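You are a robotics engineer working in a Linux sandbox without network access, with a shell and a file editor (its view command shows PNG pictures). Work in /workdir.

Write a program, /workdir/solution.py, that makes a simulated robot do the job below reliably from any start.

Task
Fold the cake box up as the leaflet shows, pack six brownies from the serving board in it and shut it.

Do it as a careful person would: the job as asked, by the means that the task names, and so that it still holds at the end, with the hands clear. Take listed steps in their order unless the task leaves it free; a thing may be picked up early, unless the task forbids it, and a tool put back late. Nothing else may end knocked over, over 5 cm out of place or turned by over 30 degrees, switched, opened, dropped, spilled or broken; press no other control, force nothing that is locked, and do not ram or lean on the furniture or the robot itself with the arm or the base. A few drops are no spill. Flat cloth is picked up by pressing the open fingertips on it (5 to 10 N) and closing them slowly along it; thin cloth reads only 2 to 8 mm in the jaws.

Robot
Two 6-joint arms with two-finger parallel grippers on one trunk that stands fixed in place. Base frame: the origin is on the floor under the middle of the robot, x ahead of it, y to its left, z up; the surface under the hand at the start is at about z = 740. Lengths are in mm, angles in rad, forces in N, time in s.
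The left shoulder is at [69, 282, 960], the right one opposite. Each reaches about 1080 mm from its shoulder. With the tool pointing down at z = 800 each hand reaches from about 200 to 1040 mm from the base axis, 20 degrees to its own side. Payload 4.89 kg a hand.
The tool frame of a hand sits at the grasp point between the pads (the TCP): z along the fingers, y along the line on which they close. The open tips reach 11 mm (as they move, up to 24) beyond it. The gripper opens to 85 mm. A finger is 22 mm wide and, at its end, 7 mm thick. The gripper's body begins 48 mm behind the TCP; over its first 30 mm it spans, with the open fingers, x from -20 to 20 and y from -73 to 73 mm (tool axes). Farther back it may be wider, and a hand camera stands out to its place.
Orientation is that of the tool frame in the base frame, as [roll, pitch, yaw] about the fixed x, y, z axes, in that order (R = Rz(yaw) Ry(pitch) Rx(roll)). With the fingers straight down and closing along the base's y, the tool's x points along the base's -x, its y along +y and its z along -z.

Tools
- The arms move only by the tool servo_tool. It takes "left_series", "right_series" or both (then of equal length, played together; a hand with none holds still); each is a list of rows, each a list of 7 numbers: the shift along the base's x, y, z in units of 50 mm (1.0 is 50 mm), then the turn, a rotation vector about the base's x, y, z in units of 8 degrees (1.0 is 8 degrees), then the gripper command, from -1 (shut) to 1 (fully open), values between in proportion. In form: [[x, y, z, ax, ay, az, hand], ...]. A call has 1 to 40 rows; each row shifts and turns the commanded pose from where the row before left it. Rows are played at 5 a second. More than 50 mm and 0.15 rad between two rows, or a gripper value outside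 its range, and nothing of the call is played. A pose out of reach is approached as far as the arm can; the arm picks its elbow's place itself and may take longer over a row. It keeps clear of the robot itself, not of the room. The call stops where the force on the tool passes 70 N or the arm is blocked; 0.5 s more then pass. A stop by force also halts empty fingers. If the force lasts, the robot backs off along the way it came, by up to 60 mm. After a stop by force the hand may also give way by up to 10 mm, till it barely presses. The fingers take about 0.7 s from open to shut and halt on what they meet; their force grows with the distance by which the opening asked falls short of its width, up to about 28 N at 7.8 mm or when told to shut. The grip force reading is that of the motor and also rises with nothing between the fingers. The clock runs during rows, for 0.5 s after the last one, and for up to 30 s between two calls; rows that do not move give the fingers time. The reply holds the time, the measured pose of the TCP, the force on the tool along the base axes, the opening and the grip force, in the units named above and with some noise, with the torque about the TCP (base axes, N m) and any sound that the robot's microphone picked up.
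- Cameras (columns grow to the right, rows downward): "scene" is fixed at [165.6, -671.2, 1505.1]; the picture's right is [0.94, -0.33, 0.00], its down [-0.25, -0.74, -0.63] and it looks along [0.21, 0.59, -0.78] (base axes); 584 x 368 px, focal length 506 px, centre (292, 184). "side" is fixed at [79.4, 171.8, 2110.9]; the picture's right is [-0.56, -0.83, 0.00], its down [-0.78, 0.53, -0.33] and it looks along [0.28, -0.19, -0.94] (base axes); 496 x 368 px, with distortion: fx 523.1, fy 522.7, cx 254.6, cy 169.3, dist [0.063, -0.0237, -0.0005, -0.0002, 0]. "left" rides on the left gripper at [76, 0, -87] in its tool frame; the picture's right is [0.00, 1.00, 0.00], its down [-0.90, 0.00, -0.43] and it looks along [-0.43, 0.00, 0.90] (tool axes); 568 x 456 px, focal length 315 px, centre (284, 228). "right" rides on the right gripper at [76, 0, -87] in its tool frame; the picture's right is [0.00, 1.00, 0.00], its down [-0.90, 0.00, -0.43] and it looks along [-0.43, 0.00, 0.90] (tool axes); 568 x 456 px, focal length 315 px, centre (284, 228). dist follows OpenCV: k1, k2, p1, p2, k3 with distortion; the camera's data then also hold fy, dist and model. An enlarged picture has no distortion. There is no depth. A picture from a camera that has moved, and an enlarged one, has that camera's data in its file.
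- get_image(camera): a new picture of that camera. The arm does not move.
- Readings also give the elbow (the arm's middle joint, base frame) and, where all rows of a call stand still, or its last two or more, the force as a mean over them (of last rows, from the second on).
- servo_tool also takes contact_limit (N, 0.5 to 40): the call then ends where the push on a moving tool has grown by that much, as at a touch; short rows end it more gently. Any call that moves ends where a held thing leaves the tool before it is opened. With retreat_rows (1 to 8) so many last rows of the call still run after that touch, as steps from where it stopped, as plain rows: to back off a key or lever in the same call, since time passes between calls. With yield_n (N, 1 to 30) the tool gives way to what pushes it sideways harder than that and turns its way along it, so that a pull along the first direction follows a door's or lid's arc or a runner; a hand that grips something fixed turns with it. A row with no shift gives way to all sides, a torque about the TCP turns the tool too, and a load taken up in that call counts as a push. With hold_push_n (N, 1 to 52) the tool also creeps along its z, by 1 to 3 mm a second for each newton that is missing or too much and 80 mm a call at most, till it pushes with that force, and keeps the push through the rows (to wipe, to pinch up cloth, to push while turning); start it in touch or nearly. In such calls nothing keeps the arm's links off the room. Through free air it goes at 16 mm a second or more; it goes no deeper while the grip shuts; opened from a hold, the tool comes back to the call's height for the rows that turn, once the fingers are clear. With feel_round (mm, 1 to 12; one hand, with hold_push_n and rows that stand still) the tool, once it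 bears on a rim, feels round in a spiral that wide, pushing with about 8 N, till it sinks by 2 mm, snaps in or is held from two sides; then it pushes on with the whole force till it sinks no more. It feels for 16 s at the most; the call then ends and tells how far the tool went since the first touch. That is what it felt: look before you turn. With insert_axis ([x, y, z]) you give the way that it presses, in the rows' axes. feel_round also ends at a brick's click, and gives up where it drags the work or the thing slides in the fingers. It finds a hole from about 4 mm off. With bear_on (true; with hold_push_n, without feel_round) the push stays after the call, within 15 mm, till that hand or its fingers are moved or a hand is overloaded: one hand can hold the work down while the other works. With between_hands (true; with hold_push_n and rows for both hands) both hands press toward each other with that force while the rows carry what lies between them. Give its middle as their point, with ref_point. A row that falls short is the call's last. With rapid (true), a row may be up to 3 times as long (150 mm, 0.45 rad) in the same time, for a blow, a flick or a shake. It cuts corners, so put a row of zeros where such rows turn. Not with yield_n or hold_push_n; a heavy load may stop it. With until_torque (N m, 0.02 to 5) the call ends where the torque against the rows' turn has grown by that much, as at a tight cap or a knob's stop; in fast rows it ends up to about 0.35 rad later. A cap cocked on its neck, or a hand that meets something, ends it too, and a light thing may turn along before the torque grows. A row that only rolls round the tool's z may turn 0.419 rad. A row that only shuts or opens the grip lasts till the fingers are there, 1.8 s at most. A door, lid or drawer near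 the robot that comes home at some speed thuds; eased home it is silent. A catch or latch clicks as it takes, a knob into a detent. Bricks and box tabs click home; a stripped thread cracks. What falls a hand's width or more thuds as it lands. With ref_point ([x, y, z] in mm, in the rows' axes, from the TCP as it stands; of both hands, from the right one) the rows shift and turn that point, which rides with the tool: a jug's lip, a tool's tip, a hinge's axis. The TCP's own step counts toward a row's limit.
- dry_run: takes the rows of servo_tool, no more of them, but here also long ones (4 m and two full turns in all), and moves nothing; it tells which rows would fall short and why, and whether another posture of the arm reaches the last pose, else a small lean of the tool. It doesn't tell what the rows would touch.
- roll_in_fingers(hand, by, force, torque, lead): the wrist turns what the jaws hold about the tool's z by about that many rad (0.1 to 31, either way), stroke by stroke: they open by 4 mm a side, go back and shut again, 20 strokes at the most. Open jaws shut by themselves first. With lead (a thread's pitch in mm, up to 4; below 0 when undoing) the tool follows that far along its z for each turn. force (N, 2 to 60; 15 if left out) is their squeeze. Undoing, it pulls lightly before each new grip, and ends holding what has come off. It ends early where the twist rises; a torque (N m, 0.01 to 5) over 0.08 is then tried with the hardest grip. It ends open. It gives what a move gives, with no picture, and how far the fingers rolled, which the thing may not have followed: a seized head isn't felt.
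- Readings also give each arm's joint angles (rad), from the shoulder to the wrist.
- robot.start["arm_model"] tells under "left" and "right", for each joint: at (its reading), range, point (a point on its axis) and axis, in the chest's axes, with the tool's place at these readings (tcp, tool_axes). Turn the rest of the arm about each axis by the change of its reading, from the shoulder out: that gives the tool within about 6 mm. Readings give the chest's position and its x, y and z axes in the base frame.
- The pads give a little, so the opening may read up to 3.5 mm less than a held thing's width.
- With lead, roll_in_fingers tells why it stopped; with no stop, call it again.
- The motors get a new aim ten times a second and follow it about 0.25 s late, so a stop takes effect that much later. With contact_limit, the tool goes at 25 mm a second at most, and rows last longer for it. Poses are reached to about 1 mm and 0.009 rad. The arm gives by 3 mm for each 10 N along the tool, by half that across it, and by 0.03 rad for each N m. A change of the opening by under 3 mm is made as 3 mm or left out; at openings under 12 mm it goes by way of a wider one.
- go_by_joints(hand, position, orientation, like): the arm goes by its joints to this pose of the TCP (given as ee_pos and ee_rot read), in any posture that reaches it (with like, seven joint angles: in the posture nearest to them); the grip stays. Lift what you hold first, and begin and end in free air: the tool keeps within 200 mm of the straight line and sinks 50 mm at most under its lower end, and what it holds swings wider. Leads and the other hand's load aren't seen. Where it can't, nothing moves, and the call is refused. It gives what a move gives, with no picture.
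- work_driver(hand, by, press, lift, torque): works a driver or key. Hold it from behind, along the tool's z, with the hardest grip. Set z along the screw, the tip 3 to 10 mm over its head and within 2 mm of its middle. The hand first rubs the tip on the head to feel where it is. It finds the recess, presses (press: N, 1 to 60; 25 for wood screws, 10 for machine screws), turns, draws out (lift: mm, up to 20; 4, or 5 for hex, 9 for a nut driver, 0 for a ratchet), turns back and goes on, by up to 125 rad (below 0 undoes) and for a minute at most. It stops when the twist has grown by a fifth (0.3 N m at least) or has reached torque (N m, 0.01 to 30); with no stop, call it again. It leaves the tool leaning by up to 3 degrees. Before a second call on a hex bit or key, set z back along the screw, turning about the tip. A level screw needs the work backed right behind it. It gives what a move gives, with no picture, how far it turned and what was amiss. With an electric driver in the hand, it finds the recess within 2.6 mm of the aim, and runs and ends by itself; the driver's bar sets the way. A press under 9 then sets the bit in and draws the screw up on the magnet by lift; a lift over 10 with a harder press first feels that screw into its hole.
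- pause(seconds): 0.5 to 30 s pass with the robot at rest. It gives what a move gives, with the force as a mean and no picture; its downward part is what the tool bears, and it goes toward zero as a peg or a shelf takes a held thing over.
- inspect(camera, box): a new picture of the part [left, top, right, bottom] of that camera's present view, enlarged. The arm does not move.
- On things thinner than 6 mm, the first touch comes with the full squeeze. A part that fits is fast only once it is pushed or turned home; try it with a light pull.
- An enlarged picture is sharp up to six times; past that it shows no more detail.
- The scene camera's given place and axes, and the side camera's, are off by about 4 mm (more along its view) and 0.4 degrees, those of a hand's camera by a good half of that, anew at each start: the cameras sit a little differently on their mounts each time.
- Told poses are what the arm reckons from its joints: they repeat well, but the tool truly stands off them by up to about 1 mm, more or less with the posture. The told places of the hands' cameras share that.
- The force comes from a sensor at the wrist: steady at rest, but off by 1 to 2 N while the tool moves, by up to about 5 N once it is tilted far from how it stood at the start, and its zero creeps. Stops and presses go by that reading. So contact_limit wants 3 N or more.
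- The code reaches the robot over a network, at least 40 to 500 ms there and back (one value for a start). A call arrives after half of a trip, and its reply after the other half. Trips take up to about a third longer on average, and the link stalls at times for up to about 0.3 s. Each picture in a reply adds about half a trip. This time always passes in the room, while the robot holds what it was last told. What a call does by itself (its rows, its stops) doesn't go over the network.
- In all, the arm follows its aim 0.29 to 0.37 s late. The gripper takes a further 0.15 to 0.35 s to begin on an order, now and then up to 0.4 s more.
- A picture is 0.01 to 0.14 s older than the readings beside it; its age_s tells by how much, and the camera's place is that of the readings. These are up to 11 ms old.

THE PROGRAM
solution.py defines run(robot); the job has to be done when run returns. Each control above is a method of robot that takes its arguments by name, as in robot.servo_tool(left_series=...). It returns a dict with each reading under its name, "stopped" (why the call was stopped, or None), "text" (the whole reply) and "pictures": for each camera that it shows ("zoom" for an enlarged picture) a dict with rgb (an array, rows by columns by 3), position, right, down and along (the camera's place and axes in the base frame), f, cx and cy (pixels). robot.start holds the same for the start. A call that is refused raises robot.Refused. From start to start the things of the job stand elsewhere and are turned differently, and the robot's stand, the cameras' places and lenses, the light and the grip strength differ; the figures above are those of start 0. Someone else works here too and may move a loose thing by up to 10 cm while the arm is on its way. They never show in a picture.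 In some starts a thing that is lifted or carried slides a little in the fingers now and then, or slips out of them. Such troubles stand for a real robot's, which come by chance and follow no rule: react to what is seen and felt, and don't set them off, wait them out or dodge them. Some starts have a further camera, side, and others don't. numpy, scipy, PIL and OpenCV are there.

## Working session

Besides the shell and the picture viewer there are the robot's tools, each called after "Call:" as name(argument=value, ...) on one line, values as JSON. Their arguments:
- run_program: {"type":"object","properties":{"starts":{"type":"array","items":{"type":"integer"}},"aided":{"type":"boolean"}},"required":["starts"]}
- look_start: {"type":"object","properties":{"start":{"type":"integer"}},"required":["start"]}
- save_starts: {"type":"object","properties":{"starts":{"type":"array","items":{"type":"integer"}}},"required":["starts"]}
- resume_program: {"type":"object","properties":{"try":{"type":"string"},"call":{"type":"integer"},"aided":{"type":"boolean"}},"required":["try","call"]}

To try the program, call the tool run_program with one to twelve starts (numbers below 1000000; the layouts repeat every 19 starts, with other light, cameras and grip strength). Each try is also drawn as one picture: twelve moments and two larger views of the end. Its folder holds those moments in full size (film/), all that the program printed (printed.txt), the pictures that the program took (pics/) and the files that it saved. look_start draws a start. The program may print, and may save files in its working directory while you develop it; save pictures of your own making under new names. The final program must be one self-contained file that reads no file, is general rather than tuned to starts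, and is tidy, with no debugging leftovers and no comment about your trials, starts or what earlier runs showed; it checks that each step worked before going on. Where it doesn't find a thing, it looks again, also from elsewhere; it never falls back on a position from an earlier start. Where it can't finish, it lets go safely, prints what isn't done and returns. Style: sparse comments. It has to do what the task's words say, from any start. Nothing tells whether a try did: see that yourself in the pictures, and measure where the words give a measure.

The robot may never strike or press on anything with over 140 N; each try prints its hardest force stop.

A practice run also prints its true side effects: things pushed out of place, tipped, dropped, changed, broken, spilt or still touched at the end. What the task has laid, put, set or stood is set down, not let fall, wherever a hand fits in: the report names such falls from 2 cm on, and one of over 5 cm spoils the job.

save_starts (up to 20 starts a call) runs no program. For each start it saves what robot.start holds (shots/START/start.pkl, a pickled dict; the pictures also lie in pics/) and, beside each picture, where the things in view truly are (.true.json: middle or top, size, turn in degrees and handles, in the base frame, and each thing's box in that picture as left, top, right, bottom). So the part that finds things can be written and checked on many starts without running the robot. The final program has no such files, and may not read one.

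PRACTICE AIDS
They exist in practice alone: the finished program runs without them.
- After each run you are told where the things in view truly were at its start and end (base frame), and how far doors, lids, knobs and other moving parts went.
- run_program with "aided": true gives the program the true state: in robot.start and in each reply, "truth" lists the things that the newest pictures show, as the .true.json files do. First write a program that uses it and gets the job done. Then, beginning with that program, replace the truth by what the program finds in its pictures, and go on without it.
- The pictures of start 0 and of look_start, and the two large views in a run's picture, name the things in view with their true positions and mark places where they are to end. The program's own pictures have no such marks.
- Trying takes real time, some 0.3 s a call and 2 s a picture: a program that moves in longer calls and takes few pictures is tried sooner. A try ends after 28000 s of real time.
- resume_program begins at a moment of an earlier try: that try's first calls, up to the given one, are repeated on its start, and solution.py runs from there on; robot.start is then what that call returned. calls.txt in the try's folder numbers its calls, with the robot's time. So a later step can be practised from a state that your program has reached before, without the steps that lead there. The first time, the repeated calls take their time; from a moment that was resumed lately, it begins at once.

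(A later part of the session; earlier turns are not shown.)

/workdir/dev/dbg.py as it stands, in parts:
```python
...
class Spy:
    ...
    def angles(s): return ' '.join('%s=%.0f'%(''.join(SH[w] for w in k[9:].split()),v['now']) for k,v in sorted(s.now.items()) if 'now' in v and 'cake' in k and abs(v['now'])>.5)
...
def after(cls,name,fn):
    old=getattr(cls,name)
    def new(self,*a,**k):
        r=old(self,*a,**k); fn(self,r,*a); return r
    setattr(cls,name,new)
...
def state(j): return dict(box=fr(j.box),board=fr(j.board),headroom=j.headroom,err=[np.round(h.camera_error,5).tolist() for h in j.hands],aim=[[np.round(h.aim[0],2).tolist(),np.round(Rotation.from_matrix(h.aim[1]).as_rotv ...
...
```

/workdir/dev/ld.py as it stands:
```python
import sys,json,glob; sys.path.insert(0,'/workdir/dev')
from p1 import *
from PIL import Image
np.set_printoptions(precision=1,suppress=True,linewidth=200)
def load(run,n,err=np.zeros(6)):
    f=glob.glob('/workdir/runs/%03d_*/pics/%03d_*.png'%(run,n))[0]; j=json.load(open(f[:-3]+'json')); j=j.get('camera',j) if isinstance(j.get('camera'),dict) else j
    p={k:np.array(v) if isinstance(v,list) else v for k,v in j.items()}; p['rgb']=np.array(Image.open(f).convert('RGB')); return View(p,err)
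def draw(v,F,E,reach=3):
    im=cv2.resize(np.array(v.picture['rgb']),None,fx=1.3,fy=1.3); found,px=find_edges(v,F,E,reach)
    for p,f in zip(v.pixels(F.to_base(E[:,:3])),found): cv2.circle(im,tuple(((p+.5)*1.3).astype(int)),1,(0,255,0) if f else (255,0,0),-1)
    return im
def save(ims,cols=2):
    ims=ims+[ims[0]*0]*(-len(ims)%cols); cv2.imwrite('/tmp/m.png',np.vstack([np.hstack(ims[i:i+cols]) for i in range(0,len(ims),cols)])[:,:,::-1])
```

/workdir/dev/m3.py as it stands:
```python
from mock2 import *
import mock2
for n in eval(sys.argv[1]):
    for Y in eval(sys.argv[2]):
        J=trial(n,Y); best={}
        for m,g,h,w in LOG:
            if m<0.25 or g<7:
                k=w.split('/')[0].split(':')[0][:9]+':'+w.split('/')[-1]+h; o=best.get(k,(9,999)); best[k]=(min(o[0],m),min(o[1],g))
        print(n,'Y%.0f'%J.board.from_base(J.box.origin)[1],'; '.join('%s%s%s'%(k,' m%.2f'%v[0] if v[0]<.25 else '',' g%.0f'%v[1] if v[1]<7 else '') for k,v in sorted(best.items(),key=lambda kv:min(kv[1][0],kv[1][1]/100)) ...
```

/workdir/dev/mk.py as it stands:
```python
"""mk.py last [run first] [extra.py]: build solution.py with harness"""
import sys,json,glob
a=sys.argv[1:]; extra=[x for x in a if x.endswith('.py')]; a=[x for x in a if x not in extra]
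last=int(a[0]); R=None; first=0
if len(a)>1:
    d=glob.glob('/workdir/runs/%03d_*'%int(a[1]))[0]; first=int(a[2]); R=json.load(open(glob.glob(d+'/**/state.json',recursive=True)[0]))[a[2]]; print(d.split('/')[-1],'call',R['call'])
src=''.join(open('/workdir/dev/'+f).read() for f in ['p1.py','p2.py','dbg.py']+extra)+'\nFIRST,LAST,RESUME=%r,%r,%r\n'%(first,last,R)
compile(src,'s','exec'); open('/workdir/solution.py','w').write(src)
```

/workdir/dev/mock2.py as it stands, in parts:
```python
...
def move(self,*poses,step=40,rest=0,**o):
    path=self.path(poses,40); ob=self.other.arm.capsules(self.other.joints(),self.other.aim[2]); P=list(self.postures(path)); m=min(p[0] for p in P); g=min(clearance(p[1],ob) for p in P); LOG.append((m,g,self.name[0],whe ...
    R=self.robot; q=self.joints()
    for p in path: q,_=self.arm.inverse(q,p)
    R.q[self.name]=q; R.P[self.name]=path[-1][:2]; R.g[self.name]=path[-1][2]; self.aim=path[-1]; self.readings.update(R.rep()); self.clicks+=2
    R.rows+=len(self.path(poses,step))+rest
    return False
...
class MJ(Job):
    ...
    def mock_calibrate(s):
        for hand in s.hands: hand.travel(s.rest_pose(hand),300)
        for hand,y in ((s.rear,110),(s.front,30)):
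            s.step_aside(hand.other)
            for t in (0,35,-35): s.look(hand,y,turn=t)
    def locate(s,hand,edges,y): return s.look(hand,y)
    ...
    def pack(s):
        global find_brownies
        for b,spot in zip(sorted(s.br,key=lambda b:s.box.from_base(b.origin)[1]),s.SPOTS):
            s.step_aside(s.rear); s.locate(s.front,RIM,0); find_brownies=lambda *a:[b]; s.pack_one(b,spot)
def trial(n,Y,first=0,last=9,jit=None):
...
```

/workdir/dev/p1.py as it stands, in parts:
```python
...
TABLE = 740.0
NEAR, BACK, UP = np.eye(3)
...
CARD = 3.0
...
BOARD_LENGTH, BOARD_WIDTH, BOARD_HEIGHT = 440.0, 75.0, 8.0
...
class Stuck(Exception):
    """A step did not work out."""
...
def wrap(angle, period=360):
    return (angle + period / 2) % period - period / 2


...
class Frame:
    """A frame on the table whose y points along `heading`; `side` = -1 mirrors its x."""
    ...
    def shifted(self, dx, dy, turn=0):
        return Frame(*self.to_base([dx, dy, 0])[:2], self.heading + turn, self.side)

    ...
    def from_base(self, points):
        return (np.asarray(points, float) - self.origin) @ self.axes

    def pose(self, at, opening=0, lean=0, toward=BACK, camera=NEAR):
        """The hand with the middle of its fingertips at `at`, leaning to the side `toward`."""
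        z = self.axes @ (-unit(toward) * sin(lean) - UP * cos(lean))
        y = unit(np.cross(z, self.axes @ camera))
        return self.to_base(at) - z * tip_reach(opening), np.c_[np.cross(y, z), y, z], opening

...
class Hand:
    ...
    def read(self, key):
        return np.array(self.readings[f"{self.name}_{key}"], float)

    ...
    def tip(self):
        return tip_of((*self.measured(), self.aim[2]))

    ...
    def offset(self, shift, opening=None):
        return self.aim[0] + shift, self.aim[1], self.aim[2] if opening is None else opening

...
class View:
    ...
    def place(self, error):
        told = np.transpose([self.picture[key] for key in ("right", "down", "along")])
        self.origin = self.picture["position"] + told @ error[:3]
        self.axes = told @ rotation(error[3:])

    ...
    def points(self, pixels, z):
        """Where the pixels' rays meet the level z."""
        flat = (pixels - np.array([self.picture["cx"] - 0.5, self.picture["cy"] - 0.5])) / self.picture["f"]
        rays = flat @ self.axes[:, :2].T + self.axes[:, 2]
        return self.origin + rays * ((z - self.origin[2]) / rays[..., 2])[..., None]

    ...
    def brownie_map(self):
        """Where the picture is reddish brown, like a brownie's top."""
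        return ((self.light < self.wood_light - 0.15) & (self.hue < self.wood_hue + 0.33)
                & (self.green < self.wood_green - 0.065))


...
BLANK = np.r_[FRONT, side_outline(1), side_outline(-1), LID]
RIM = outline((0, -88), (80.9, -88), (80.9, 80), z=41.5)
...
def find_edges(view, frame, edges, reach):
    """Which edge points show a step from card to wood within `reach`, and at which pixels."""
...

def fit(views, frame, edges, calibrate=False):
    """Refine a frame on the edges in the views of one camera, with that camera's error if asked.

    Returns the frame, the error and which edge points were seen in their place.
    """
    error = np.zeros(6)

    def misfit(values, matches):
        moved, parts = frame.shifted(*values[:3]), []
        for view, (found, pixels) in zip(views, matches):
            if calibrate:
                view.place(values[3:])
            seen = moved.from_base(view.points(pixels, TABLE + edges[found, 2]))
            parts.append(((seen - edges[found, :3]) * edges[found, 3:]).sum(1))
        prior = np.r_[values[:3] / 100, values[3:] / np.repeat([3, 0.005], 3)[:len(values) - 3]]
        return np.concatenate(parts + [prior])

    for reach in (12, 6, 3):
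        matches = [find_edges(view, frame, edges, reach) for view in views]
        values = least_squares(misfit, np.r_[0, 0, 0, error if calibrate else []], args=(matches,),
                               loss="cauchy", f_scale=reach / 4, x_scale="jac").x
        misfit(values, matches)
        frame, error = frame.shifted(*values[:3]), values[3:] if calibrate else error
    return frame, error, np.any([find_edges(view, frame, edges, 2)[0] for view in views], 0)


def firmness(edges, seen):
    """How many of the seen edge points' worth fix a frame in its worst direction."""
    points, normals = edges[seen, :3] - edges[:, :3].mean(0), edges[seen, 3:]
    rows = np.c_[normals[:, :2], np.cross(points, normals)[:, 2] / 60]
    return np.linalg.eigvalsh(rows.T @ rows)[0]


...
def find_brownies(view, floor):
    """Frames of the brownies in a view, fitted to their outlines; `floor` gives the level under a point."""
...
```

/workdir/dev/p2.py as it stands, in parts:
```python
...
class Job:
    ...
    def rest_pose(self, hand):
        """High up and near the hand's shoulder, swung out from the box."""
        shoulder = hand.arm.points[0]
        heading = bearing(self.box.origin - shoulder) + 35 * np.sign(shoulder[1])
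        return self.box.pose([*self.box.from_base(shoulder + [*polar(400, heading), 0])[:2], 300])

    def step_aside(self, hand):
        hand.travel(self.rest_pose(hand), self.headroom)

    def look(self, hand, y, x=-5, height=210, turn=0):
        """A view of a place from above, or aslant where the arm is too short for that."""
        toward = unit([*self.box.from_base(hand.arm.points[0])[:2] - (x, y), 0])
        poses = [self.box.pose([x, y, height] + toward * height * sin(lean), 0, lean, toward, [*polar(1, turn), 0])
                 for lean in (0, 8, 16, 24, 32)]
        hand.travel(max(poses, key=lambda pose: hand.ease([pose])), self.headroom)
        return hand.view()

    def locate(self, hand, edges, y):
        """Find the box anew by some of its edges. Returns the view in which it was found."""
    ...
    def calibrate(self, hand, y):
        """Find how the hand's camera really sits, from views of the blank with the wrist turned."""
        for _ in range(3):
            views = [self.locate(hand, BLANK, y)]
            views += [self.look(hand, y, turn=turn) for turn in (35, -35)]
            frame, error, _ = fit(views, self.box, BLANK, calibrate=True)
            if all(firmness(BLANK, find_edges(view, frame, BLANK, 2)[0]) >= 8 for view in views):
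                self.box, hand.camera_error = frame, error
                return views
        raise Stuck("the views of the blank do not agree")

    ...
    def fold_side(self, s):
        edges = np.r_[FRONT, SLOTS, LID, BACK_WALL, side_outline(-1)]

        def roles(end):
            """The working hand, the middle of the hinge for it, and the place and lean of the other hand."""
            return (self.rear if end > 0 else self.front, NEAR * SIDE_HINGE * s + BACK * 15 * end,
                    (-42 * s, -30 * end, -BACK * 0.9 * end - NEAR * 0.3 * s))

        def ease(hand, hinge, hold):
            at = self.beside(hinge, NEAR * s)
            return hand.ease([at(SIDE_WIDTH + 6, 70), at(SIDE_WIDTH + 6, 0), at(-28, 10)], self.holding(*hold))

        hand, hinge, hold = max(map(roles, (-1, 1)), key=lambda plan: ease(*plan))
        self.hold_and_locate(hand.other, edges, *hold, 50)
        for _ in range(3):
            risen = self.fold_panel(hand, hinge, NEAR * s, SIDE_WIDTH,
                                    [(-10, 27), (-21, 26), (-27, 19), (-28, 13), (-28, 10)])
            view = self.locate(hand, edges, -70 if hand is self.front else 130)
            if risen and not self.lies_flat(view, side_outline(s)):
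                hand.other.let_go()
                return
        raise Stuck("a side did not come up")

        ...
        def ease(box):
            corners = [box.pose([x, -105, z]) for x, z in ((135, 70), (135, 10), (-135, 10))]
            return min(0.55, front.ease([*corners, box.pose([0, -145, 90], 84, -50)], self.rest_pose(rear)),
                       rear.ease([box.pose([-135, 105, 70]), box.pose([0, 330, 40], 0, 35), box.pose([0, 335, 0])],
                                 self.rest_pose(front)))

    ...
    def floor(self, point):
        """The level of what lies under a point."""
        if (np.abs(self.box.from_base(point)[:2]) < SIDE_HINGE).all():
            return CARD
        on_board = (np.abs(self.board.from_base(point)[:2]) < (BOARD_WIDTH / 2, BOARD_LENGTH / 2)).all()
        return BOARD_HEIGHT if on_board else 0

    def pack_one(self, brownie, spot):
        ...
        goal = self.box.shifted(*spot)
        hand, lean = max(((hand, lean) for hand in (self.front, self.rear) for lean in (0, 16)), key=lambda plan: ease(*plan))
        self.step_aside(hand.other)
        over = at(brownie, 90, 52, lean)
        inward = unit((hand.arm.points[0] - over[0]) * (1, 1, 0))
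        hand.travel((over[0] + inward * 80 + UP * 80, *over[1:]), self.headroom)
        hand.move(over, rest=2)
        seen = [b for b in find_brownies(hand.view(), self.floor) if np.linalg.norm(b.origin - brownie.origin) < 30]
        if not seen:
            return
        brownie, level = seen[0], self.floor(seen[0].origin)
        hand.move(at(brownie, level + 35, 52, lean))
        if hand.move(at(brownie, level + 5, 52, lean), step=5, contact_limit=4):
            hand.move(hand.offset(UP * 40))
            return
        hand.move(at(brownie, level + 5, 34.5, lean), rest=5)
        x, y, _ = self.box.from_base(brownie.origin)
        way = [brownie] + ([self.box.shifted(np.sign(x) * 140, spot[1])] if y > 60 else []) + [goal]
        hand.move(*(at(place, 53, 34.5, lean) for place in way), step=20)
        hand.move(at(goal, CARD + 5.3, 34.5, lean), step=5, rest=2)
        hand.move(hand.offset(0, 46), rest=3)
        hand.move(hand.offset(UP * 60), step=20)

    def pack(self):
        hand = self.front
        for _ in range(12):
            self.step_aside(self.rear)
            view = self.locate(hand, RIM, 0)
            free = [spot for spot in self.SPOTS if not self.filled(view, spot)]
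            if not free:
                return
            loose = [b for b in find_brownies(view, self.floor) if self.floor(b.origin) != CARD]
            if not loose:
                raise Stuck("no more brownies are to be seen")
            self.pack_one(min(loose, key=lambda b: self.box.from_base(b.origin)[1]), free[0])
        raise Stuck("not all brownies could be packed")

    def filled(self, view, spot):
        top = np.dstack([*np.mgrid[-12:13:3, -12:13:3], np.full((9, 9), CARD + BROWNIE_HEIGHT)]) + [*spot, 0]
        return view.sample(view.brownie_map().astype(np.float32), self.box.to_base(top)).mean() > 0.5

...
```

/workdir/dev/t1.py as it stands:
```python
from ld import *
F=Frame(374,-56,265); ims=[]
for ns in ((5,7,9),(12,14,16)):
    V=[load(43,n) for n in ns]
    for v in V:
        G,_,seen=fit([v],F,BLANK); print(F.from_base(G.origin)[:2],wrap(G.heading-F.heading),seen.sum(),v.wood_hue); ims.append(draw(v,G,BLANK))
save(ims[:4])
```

View /tmp/m.png

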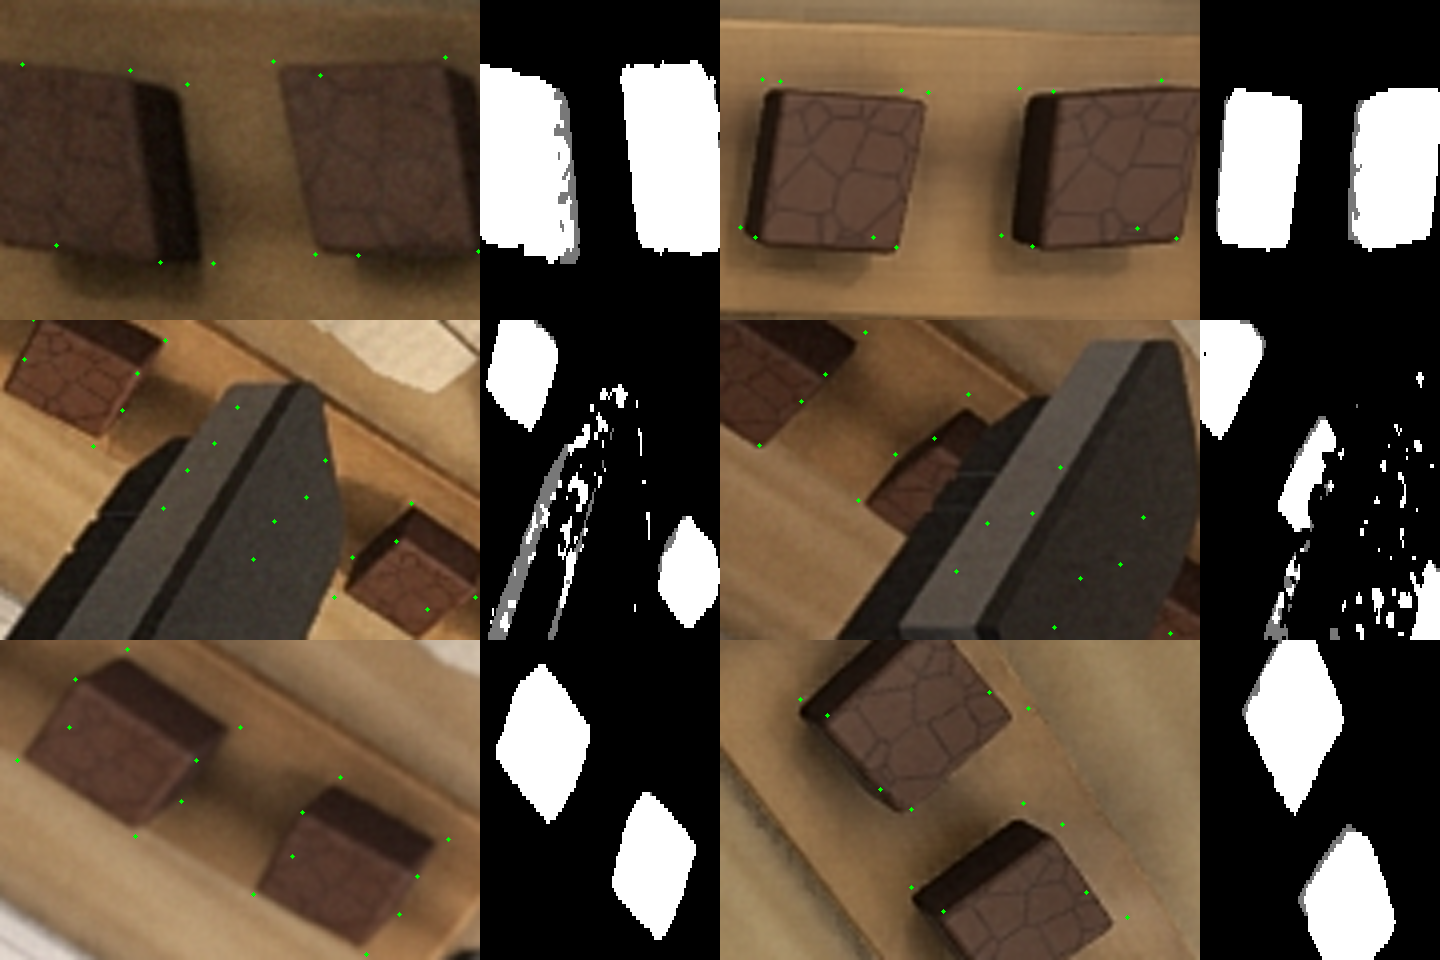

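```bash
cd /workdir/dev; head -12 ../runs/043_start0/calls.txt | cut -c1-100; tail -2 ../runs/043_start0/calls.txt | cut -c1-100;  sed -i 's/((5,7,9),(12,14,16))/((6,9,11),(15,18,20))/' t1.py; python t1.py; ls ../runs/043_start0
```

```text
1 3.5 s servo_tool
2 5.9 s servo_tool
3 7.4 s servo_tool
4 9.8 s servo_tool
5 9.9 s get_image
6 12.4 s servo_tool
7 12.6 s get_image
8 16.1 s servo_tool
9 16.2 s get_image
10 18.9 s servo_tool
11 22.3 s servo_tool
12 22.5 s get_image
62 155.7 s get_image
63 158.1 s servo_tool
[-2.7  4.5] -0.5226581692882633 126 -0.48373386
[-2.5 -7.1] 0.4054134915905365 119 -0.5416792
[-3.3  5.6] -0.7268508410281243 161 -0.49805167
[0.2 1.8] -0.20171139300919094 279 -0.50772756
[0.8 1. ] -0.3389435352490864 210 -0.5211879
[1.  2.6] 0.03768360659245218 217 -0.47769138
calls.txt
film
film.png
pics
printed.txt
solution.py
state.json
```

View /tmp/m.png

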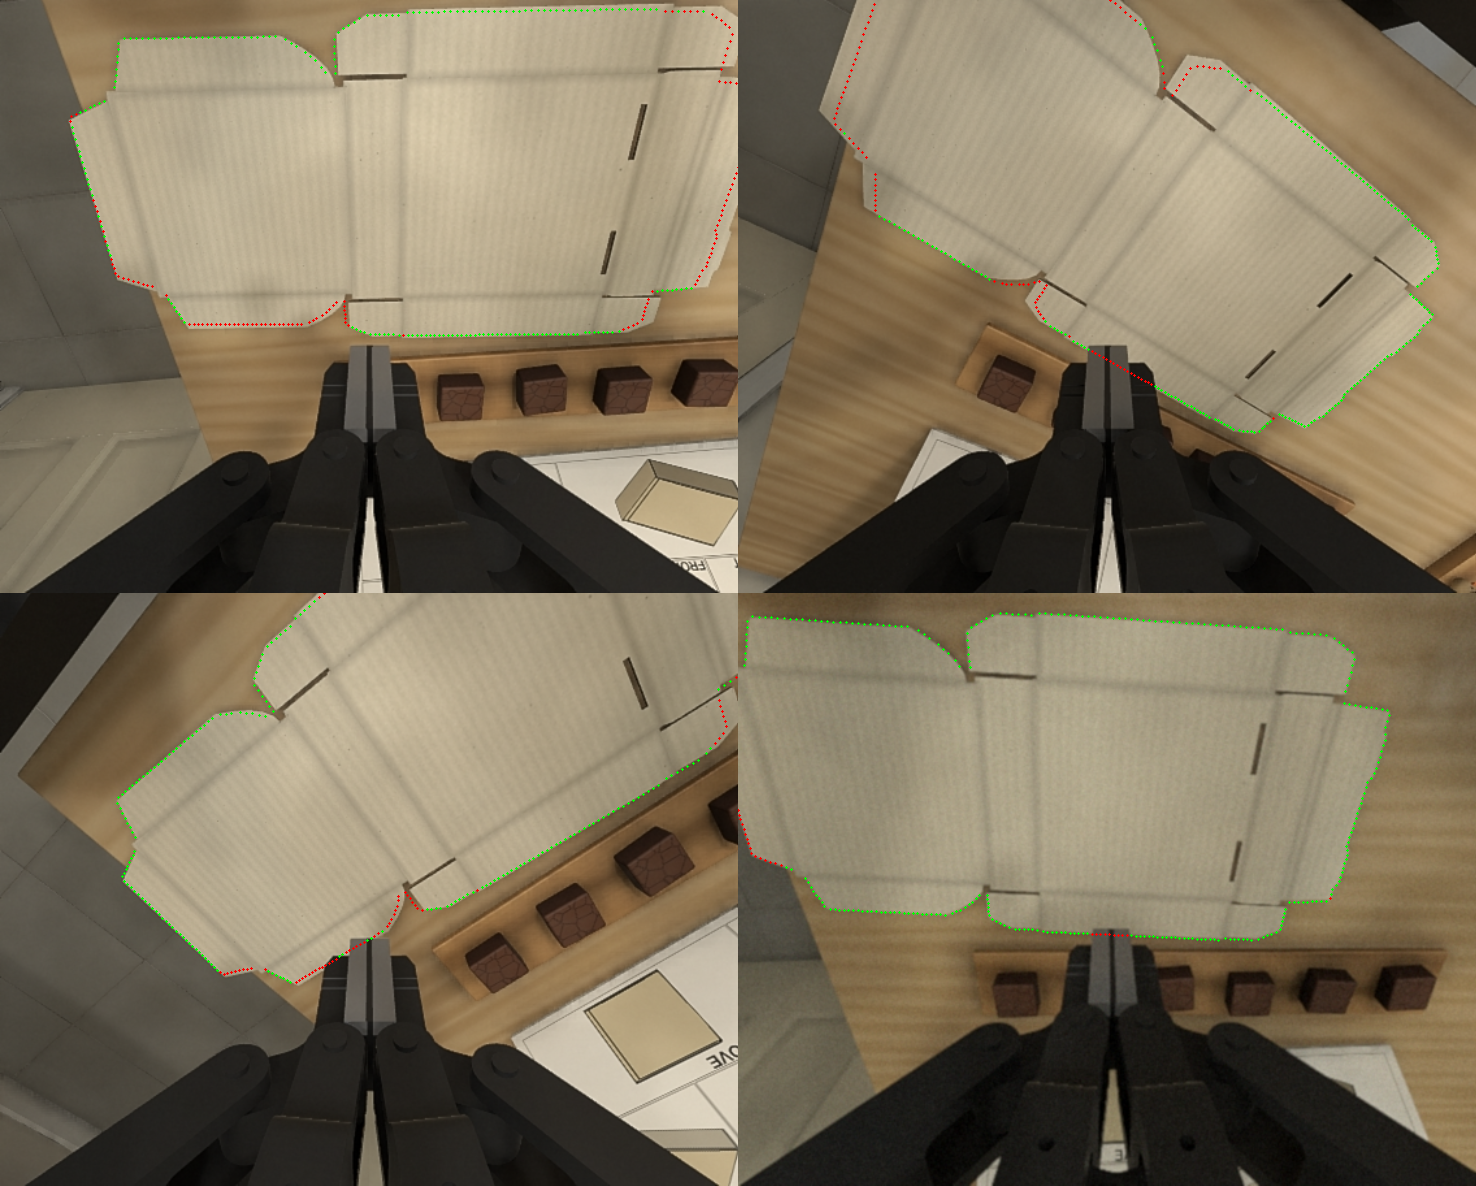

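```bash
cd /workdir/dev; python - <<'EOF'
s=open('p1.py').read()
a=s.index("def fit(views"); b=s.index("def firmness")
s=s[:a]+'''def fit(views, frame, edges, calibrate=False):
    """Refine a frame on the edges in the views of one camera, with that camera's error if asked.

    Returns the frame, the error and which edge points were seen in their place.
    """
    error = np.zeros(6 if calibrate else 0)
    spread = np.array([100, 100, 100, 3, 3, 8, 0.005, 0.005, 0.005])[:3 + len(error)]

    def misfit(values, matches, slack):
        moved, gaps = frame.shifted(*values[:3]), []
        for view, (found, pixels) in zip(views, matches):
            if calibrate:
                view.place(values[3:])
            seen = moved.from_base(view.points(pixels, TABLE + edges[found, 2]))
            gaps.extend(((seen - edges[found, :3]) * edges[found, 3:]).sum(1))
        return np.r_[slack * np.arctan(np.divide(gaps, slack)), 2 * values / spread]

    for reach in (14, 10, 6, 3):
        matches = [find_edges(view, frame, edges, reach) for view in views]
        values = least_squares(misfit, np.r_[0, 0, 0, error], args=(matches, reach / 2), x_scale="jac").x
        misfit(values, matches, 1)
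        frame, error = frame.shifted(*values[:3]), values[3:]
    return frame, error, np.any([find_edges(view, frame, edges, 2)[0] for view in views], 0)


'''+s[b:]
open('p1.py','w').write(s)
EOF
cat > t1.py <<'EOF'
from ld import *
F=Frame(374,-56,265); ims=[]
for ns in ((6,9,11),(15,18,20)):
  for d in ((0,0,0),(3,-6,1)):
    V=[load(43,n) for n in ns]
    G,e,seen=fit(V,F.shifted(*d),BLANK,True); print(F.from_base(G.origin)[:2],'%.2f'%wrap(G.heading-F.heading),seen.sum(),e[:3],np.degrees(e[3:])*10)
  for v in V:
        H,_,seen=fit([v],G,BLANK); f,px=find_edges(v,G,BLANK,3); r=((G.from_base(v.points(px,743))-BLANK[f,:3])*BLANK[f,3:]).sum(1)
        print('   ',G.from_base(H.origin)[:2],'%.2f'%wrap(G.heading-H.heading),seen.sum(),'res %.2f %.2f'%(r.mean(),r.std()))
EOF
python t1.py
```

```text
[-0.   0.4] 0.14 335 [ 1.7 -1.6  4.7] [ 2.8 -1.5 -1.3]
[-0.   0.4] 0.14 335 [ 1.7 -1.6  4.7] [ 2.8 -1.5 -1.3]
    [0.2 0.2] 0.00 283 res -0.06 0.53
    [-0.1 -0.2] 0.02 246 res -0.07 0.50
    [-0.  0.] -0.04 201 res -0.08 0.32
[2.1 1.9] -0.15 299 [-0.9 -1.3 -1.6] [0.  0.7 0.4]
[2.  1.9] -0.15 299 [-0.9 -1.2 -1.6] [0.  0.6 0.3]
    [-0.   0.1] 0.01 285 res -0.06 0.55
    [-0.1 -0.1] 0.12 211 res -0.11 0.53
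    [ 0.2 -0.1] -0.11 219 res -0.05 0.52
```

```bash
cd /workdir/dev; sed -i 's/(-28, 13), (-28, 10)\]/(-28, 13), (-28, 6)]/; s/for turn in (35, -35)\]/for turn in (45, -45)]/' p2.py; sed -i 's/for t in (0,35,-35)/for t in (0,45,-45)/' mock2.py; cat > x_roll.py <<'EOF'

def _tr(h,r,*a):
    import sys
    f=sys._getframe(2)
    if f.f_code.co_name in TRACE:
        j=f.f_locals['self']; q=j.box.from_base(h.tip()); F=h.read('contact_force')@j.box.axes
        print('   ',h.robot.n,h.name[0],q,'w%.0f g%.0f'%(h.read('gripper_width'),h.read('grasp_force')),np.round(F),h.robot.angles())
after(Hand,'move',_tr)
TRACE=['roll_front']
EOF
python mk.py 3 x_roll.py
```

```text
(no output)
```

Call:
run_program(starts=[2], aided=true)

```text
start 2: the program ran to its end; ended at 337 s after 123 calls; force stops 0; side effects: none; picture: runs/044_start2/film.png
truly, at the start (base frame, mm): cake box middle [568.0, 36.0, 741.0], turned 102.0 degrees; brownie middle [892.0, 58.0, 759.0], turned -134.0 degrees; cake box inside top [566.0, 36.0, 743.0], turned 102.0 degrees; brownie middle [791.0, -45.0, 759.0], turned -136.0 degrees; brownie middle [842.0, 7.0, 759.0], turned -141.0 degrees; brownie middle [734.0, -89.0, 759.0], turned -132.0 degrees; brownie middle [632.0, -191.0, 759.0], turned -135.0 degrees; brownie middle [683.0, -140.0, 759.0], turned -139.0 degrees; cake box right front ear middle [652.0, 157.0, 741.0], turned to 0.0 degrees (shut 90.0, open 0.0); cake box right side middle [547.0, 136.0, 741.0], turned to 0.0 degrees (shut 90.0, open 0.0); cake box front wall middle [672.0, 58.0, 741.0], turned to -0.0 degrees (shut 90.0, open 0.0); cake box wall top middle [694.0, 63.0, 741.0], turned to -0.0 degrees (shut 90.0, open 0.0); cake box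 inner wall middle [716.0, 67.0, 741.0], turned to -0.0 degrees (shut 90.0, open 0.0); cake box left side middle [588.0, -63.0, 741.0], turned to 0.0 degrees (shut 90.0, open 0.0); cake box left back ear middle [485.0, -84.0, 741.0], turned to 0.0 degrees (shut 90.0, open 0.0); cake box right back ear middle [444.0, 114.0, 741.0], turned to 0.0 degrees (shut 90.0, open 0.0)
truly, at the end (base frame, mm): cake box middle [665.0, 111.0, 741.0], turned 134.0 degrees; brownie middle [892.0, 58.0, 759.0], turned -134.0 degrees; cake box inside top [664.0, 110.0, 743.0], turned 134.0 degrees; brownie middle [791.0, -45.0, 759.0], turned -136.0 degrees; brownie middle [842.0, 7.0, 759.0], turned -141.0 degrees; brownie middle [734.0, -89.0, 759.0], turned -132.0 degrees; brownie middle [632.0, -191.0, 759.0], turned -135.0 degrees; brownie middle [683.0, -140.0, 759.0], turned -139.0 degrees; cake box back wall middle [590.0, 37.0, 742.0], turned to 0.0 degrees (shut 90.0, open 0.0); cake box right back ear middle [561.0, 93.0, 762.0], turned to 79.4 degrees (shut 90.0, open 0.0); cake box left back ear middle [645.0, 7.0, 762.0], turned to 78.8 degrees (shut 90.0, open 0.0); cake box wall top middle [725.0, 169.0, 781.0], turned to 81.2 degrees (shut 90.0, open 0.0); cake box inner wall middle [722.0, 167.0, 762.0], turned to 97.6 degrees (shut 90.0, open 0.0); cake box front wall middle [728.0, 172.0, 761.0], turned to 89.3 degrees (shut 90.0, open 0.0); cake box right side middle [608.0, 170.0, 761.0], turned to 88.2 degrees (shut 90.0, open 0.0); cake box right front ear middle [685.0, 211.0, 762.0], turned to 89.5 degrees (shut 90.0, open 0.0)
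truly, parts that move: cake box right front ear turns from 90 (shut) to 0 (open) degrees: 0 at the start, -36.5 to 157.6 on the way, 89.5 at the end; cake box right side turns from 90 (shut) to 0 (open) degrees: 0 at the start, 0 to 149.6 on the way, 88.2 at the end; cake box front wall turns from 90 (shut) to 0 (open) degrees: -0 at the start, -0.1 to 89.8 on the way, 89.3 at the end; cake box wall top turns from 90 (shut) to 0 (open) degrees: -0 at the start, -0 to 130.6 on the way, 81.2 at the end; cake box inner wall turns from 90 (shut) to 0 (open) degrees: -0 at the start, -1.4 to 107.8 on the way, 97.6 at the end; cake box left side turns from 90 (shut) to 0 (open) degrees: 0 at the start, 0 to 146.5 on the way, 88.2 at the end; cake box left back ear turns from 90 (shut) to 0 (open) degrees: 0 at the start, -26.9 to 153.1 on the way, 78.8 at the end; cake box right back ear turns from 90 (shut) to 0 (open) degrees: 0 at the start, -36.4 to 154.3 on the way, 79.4 at the end
Rbe=-23 Rfe=-23 Rs=80
DONE 1 the sides call 68 Lbe=-12 Ls=79 Rbe=-23 Rfe=-23 Rs=80
  loc 75 r [-1.1 -2.1] -0.2 f52 Lfe=-12 Ls=79 Rfe=-23 Rs=80
  ear 78 Lbe=79 Lfe=-12 Rfe=-23 Rs=80
  ear 81 Lfe=-12 Rbe=80 Rfe=-23 Rs=76
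  loc 89 l [-1.8  1.2] -0.1 f19 Lbe=79 Ls=74 Rbe=80 Rs=76
  ear 92 Lbe=79 Ls=74 Rbe=80 Rfe=81 Rs=75
  ear 97 Lbe=79 Lfe=79 Ls=75 Rbe=80 Rs=80
DONE 2 the ears call 99 Lbe=79 Lfe=79 Ls=79 Rbe=80 Rs=80
  loc 101 l [-2.2  0.9] -0.2 f34 Lbe=79 Lfe=79 Ls=79 Rbe=80 Rfe=81 Rs=80
    105 l [  -0.1 -187.7    1. ] w0 g27 [ 0. -0. -0.] inw=-1 Lbe=79 Ls=79 Rbe=80 Rs=80 wtop=10
    106 l [   0.3 -113.1   23.2] w0 g24 [ 0. -4.  2.] fw=6 inw=9 Lbe=79 Lfe=87 Rbe=79 Rfe=87 wtop=131
    107 l [   0.8 -155.1   -0.1] w0 g27 [-0.  0. -0.] inw=2 Lbe=79 Lfe=79 Rbe=79 Rfe=81 wtop=66
    108 l [   0.8 -107.1   32.6] w0 g24 [ 0. -4.  1.] fw=74 inw=2 Lbe=79 Lfe=85 Rbe=79 Rfe=85 wtop=67
    109 l [   0.3 -187.8   89. ] w0 g27 [-0.  1. -1.] fw=35 inw=2 Lbe=79 Ls=77 Rbe=79 Rs=78 wtop=66
    110 l [   1.1 -144.3   91.5] w84 g0 [-2.  3.  1.] fw=35 inw=1 Lbe=79 Ls=77 Rbe=79 Rs=78 wtop=66
    111 l [  1.2 -64.6  57.6] w85 g3 [-3. -2.  0.] fw=71 inw=1 Lbe=79 Lfe=83 Rbe=79 Rfe=84 wtop=66
    112 l [  1.4 -77.7  42.8] w41 g1 [-2.  1.  2.] fw=78 inw=1 Lbe=79 Lfe=88 Rbe=79 Rfe=87 wtop=64
    113 l [  1.2 -74.9  37.9] w39 g2 [-2.  1.  6.] fw=79 inw=7 Lbe=79 Lfe=98 Rbe=79 Rfe=95 wtop=77
    114 l [  1.2 -72.7  31.8] w39 g0 [-2. -1.  4.] fw=84 inw=7 Lbe=79 Lfe=107 Rbe=79 Rfe=103 wtop=90
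    115 l [  1.1 -72.5  29.7] w37 g4 [ 1.  1. 14.] fw=84 inw=10 Lbe=79 Lfe=107 Rbe=79 Rfe=104 wtop=94
    116 l [  0.9 -72.1  29.9] w33 g12 [ 6.  5. 28.] fw=84 inw=26 Lbe=79 Lfe=105 Rbe=79 Rfe=102 wtop=85
  STOP 117 stopped in row 5 (left hand): the held thing left the tool; the commanded pose is now the measured one
    117 l [  1.7 -75.3  10.8] w24 g1 [-0.  2.  1.] fw=88 inw=77 Lbe=79 Lfe=89 Rbe=79 Rfe=89 wtop=78
    118 l [  0.2 -77.4   7.6] w19 g1 [1. 1. 1.] fw=88 inw=82 Lbe=79 Lfe=89 Rbe=79 Rfe=89 wtop=83
    119 l [ -0.1 -79.    7.9] w16 g16 [1. 9. 5.] fw=89 inw=94 Lbe=79 Lfe=89 Rbe=79 Rfe=89 wtop=75
    120 l [ -0.  -82.1   7.9] w9 g28 [2. 3. 6.] fw=90 inw=108 Lbe=79 Lfe=90 Rbe=79 Rfe=90 wtop=72
   121 heard: click, click
    121 l [ -0.2 -83.1   5.7] w30 g0 [ 0. -0. -0.] fw=89 inw=98 Lbe=79 Lfe=90 Rbe=79 Rfe=90 wtop=81
    122 l [  0.  -82.9  89.9] w30 g0 [-0. -0. -1.] fw=89 inw=98 Lbe=79 Ls=88 Rbe=79 Rs=88 wtop=81
DONE 3 the front wall call 123 fw=89 inw=98 Lbe=79 Rbe=79 Rfe=90 Rs=88 wtop=81
```

```bash
cd /workdir/dev; sed -i "/^TRACE/d" x_roll.py; mv x_roll.py x_tr.py; echo "TRACE=['shut']" > x_shut.py; echo "TRACE=['roll_front']" > x_roll.py; python mk.py 7 44 4 x_tr.py x_shut.py
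```

```text
044_start2 call 123
```

Call:
resume_program(try="044_start2", call=123, aided=true)

```text
start 2: the program ran to its end; ended at 574 s after 96 calls; force stops 0; side effects: none; picture: runs/045_start2/film.png
truly, at the start (base frame, mm): cake box middle [568.0, 36.0, 741.0], turned 102.0 degrees; brownie middle [892.0, 58.0, 759.0], turned -134.0 degrees; cake box inside top [566.0, 36.0, 743.0], turned 102.0 degrees; brownie middle [791.0, -45.0, 759.0], turned -136.0 degrees; brownie middle [842.0, 7.0, 759.0], turned -141.0 degrees; brownie middle [734.0, -89.0, 759.0], turned -132.0 degrees; brownie middle [632.0, -191.0, 759.0], turned -135.0 degrees; brownie middle [683.0, -140.0, 759.0], turned -139.0 degrees; cake box right front ear middle [652.0, 157.0, 741.0], turned to 0.0 degrees (shut 90.0, open 0.0); cake box right side middle [547.0, 136.0, 741.0], turned to 0.0 degrees (shut 90.0, open 0.0); cake box front wall middle [672.0, 58.0, 741.0], turned to -0.0 degrees (shut 90.0, open 0.0); cake box wall top middle [694.0, 63.0, 741.0], turned to -0.0 degrees (shut 90.0, open 0.0); cake box inner wall middle [716.0, 67.0, 741.0], turned to -0.0 degrees (shut 90.0, open 0.0); cake box left side middle [588.0, -63.0, 741.0], turned to 0.0 degrees (shut 90.0, open 0.0); cake box left back ear middle [485.0, -84.0, 741.0], turned to 0.0 degrees (shut 90.0, open 0.0); cake box right back ear middle [444.0, 114.0, 741.0], turned to 0.0 degrees (shut 90.0, open 0.0)
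truly, at the end (base frame, mm): cake box middle [668.0, 112.0, 741.0], turned 135.0 degrees; brownie middle [658.0, 166.0, 754.0], turned -135.0 degrees; cake box inside top [667.0, 111.0, 743.0], turned 135.0 degrees; brownie middle [689.0, 134.0, 754.0], turned -135.0 degrees; brownie middle [721.0, 100.0, 754.0], turned -135.0 degrees; brownie middle [734.0, -89.0, 759.0], turned -132.0 degrees; brownie middle [842.0, 7.0, 759.0], turned -141.0 degrees; brownie middle [791.0, -45.0, 759.0], turned -136.0 degrees; cake box wall top middle [727.0, 170.0, 781.0], turned to 79.8 degrees (shut 90.0, open 0.0); cake box inner wall middle [725.0, 168.0, 763.0], turned to 98.9 degrees (shut 90.0, open 0.0); cake box left side middle [726.0, 53.0, 761.0], turned to 88.2 degrees (shut 90.0, open 0.0); cake box front wall middle [730.0, 173.0, 761.0], turned to 89.3 degrees (shut 90.0, open 0.0); cake box right side middle [610.0, 170.0, 761.0], turned to 88.2 degrees (shut 90.0, open 0.0); cake box left front ear middle [768.0, 129.0, 762.0], turned to 89.5 degrees (shut 90.0, open 0.0); cake box right front ear middle [687.0, 212.0, 762.0], turned to 89.5 degrees (shut 90.0, open 0.0); cake box left back ear middle [649.0, 8.0, 762.0], turned to 81.1 degrees (shut 90.0, open 0.0)
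truly, parts that move: cake box right front ear turns from 90 (shut) to 0 (open) degrees: 0 at the start, -36.5 to 157.6 on the way, 89.5 at the end; cake box right side turns from 90 (shut) to 0 (open) degrees: 0 at the start, 0 to 149.6 on the way, 88.2 at the end; cake box front wall turns from 90 (shut) to 0 (open) degrees: -0 at the start, -0.1 to 89.8 on the way, 89.3 at the end; cake box wall top turns from 90 (shut) to 0 (open) degrees: -0 at the start, -0 to 130.6 on the way, 79.8 at the end; cake box inner wall turns from 90 (shut) to 0 (open) degrees: -0 at the start, -1.4 to 107.8 on the way, 98.9 at the end; cake box left side turns from 90 (shut) to 0 (open) degrees: 0 at the start, 0 to 146.5 on the way, 88.2 at the end; cake box left back ear turns from 90 (shut) to 0 (open) degrees: 0 at the start, -26.9 to 153.1 on the way, 81.1 at the end; cake box right back ear turns from 90 (shut) to 0 (open) degrees: 0 at the start, -36.4 to 154.3 on the way, 81.1 at the end
  loc 127 r [-0.8 -1. ] -0.3 f52 Lbe=79 Ls=88 Rbe=79
DONE 4 the back wall call 140 fw=89 inw=99 Lbe=82 Lfe=90 Rbe=82 Rfe=90 wtop=80
  loc 147 r [-1.4 -1.1] -0.3 f42 bw=34 Lbe=82 Rbe=82 Rlidwg=1 Rs=88
  panel 155 True bw=34 Lbe=82 Llidwg=90 Rbe=82 Rlidwg=1 Rs=88
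  panel 163 True bw=34 Lbe=82 Llidwg=90 Ls=88 Rbe=82 Rlidwg=90
  panel 171 True bw=34 Lbe=82 Llidwg=90 Ls=88 lidflap=46 Rbe=82 Rlidwg=90
DONE 5 the lid's wings and flap call 174 bw=31 Lbe=81 Llidwg=90 Ls=88 lid=-1 Rbe=81 Rlidwg=90 Rs=88
  loc 177 l [-1.2  0.4] 0.6 f32 fw=89 inw=99 Lbe=81 Lfe=90 Ls=88 Rfe=90 Rs=88 wtop=80
  loc 191 l [-1.1  0.2] 0.7 f32 fw=89 inw=99 Lbe=81 Lfe=90 Ls=88 Rfe=90 Rs=88 wtop=80
  loc 205 l [-1.3  0.3] 0.7 f32 fw=89 inw=99 Lbe=81 Lfe=90 Ls=88 Rfe=90 Rs=88 wtop=80
  loc 219 l [-1.1  0.3] 0.6 f30 fw=89 inw=99 Lbe=81 Lfe=90 Ls=88 Rfe=90 Rs=88 wtop=80
FAIL Stuck('no more brownies are to be seen') call 219 [('pack', 881)]
```

```bash
cd /workdir/dev; ls ../runs/045_start2/pics | grep png | tr '\n' ' '; cat > t2.py <<'EOF'
from ld import *
ns=sorted(int(f.split('/')[-1][:3]) for f in glob.glob('/workdir/runs/045_*/pics/*.png')); S=json.load(open('/workdir/runs/045_start2/state.json'))['6']
ims=[]
for n in ns[-2:]:
    v=load(45,n,np.array(S['err'][0])); im=draw(v,Frame(668,112,225),RIM,2); ims.append(im)
    m=(v.brownie_map()*255|(v.light<v.wood_light-1.45)*120).astype('u1'); ims.append(cv2.resize(np.dstack([m]*3),im.shape[1::-1])); print([b.origin for b in find_brownies(v,lambda p:8)])
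save(ims)
EOF
python t2.py
```

```text
163_right.png 185_right.png 219_left.png 223_left.png 234_left.png 238_left.png 249_left.png 253_left.png 264_left.png [array([839.6,   6.8, 740. ]), array([890.5,  57.7, 740. ])]
[array([657.2, 167.9, 740. ])]
```

View /tmp/m.png

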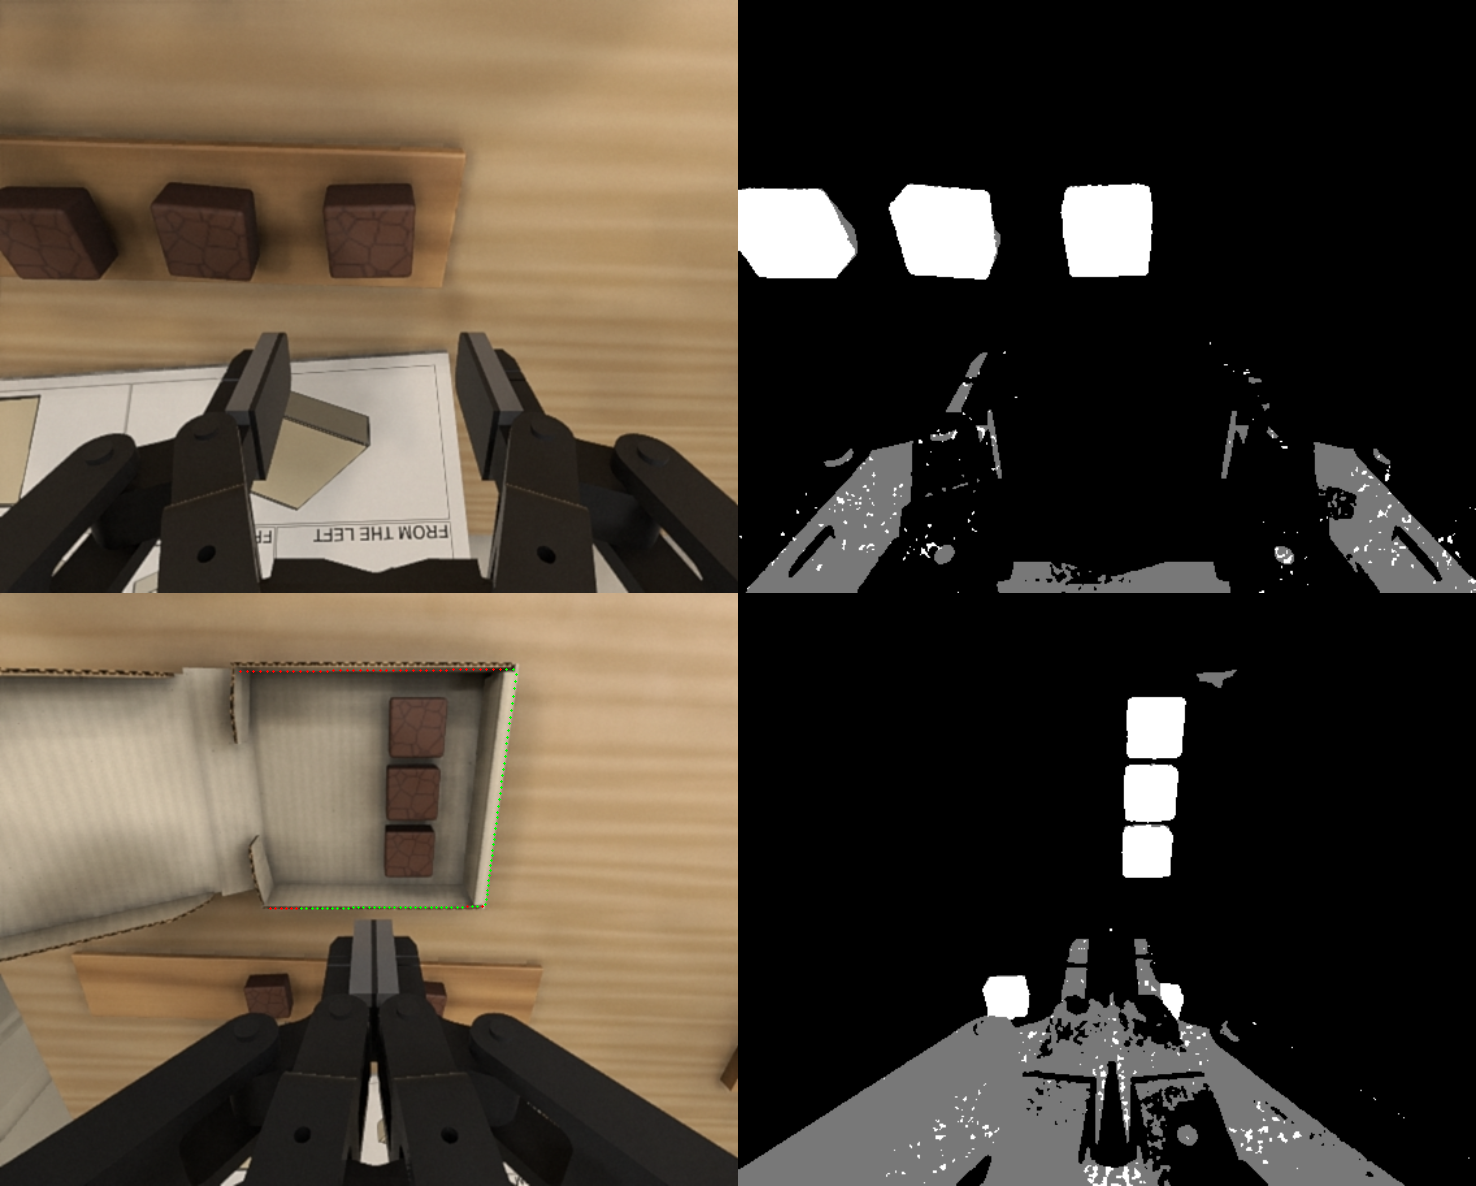

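```bash
cd /workdir/dev; python - <<'EOF'
s=open('p2.py').read()
a=s.index("    def pack(self"); b=s.index("    def filled(self")
s=s[:a]+'''    def loose_brownies(self, view):
        """The brownies in a view that are neither on a spot in the box nor among other people's things."""
        def loose(place):
            x, y, _ = self.board.from_base(place)
            gaps = np.linalg.norm(self.box.from_base(place)[:2] - np.array(self.SPOTS), axis=1)
            return abs(y) < BOARD_LENGTH / 2 + 110 and x > -130 and gaps.min() > 9

        return [brownie for brownie in find_brownies(view, self.floor) if loose(brownie.origin)]

    def seek_brownies(self):
        middle = self.box.from_base(self.board.origin)[1]
        for x, y in ((-135, middle), (-135, middle - 150), (-135, middle + 150), (30, -150), (130, 50), (30, 200)):
            hand = max((self.front, self.rear),
                       key=lambda hand: hand.ease([self.box.pose([x, y, 170])], self.rest_pose(hand.other)))
            self.step_aside(hand.other)
            found = self.loose_brownies(self.look(hand, y, x))
            if found:
                return found
        raise Stuck("no more brownies are to be seen")

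    def pack(self):
        hand, waiting = self.front, []
        for _ in range(14):
            view = self.locate(hand, RIM, 0)
            free = [spot for spot in self.SPOTS if not self.filled(view, spot)]
            if not free:
                return
            strays = [brownie for brownie in self.loose_brownies(view) if self.floor(brownie.origin) == CARD]
            waiting = waiting or strays or self.seek_brownies()
            waiting.sort(key=lambda brownie: self.box.from_base(brownie.origin)[1])
            hand = self.pack_one(strays[0] if strays else waiting.pop(0), free[0])
        raise Stuck("not all brownies could be packed")

'''+s[b:]
s=s.replace('''        if not seen:
            return
''','''        if not seen:
            return hand
''').replace('''            hand.move(hand.offset(UP * 40))
            return
''','''            hand.move(hand.offset(UP * 40))
            return hand
''').replace('''        hand.move(hand.offset(UP * 60), step=20)
''','''        hand.move(hand.offset(UP * 60), step=20)
        return hand
''')
open('p2.py','w').write(s)
s=open('mock2.py').read()
s=s.replace('''        for b,spot in zip(sorted''','''        hand=s.front; s.locate(hand,RIM,0); s.loose_brownies=lambda v:[1]; s.seek_brownies()
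        for b,spot in zip(sorted''').replace("s.step_aside(s.rear); s.locate(s.front,RIM,0); find_brownies=lambda *a:[b]; s.pack_one(b,spot)","find_brownies=lambda *a:[b]; hand=s.pack_one(b,spot); s.locate(hand,RIM,0)")
open('mock2.py','w').write(s)
EOF
(python m3.py "range(0,10)" "[0]" > /tmp/a.txt &  python m3.py "range(10,19)" "[0]" > /tmp/b.txt; wait); cat /tmp/a.txt /tmp/b.txt;  python mk.py 7 45 6 x_tr.py x_shut.py
```

```text
0 Y-50 fold_lid:fold_panel:148r m0.17; shut:shut:461r m0.12; shut:shut:460r m0.13; roll_fron:roll_front:295l m0.17
1 Y-0 
2 Y-50 shut:shut:460r m0.21
3 Y-130 shut:shut:460r m0.21
4 Y-10 
5 Y-70 shut:shut:460r m0.24
6 Y-10 fold_lid:fold_panel:155r m0.25; fold_lid:fold_panel:150r m0.25
7 Y0 
8 Y-70 shut:shut:460r m0.20; roll_fron:roll_front:294l m0.23
9 Y-190 shut:shut:460r m0.21; roll_fron:roll_front:294l m0.22
10 Y-0 
11 Y-10 
12 Y-150 shut:shut:460r m0.21
13 Y-10 roll_fron:roll_front:294l m0.02; shut:shut:465l m0.19; shut:shut:466l m0.19; roll_fron:roll_front:295l m0.22
14 Y-190 shut:shut:460r m0.21
15 Y-90 shut:shut:460r m0.21
16 Y-22 shut:step_aside:30l m-2.28; shut:shut:477l m-1.80; shut:shut:478l m-1.78; shut:shut:469l m-1.77
17 Y-130 shut:shut:460r m0.25
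18 Y-10 
045_start2 call 174
```

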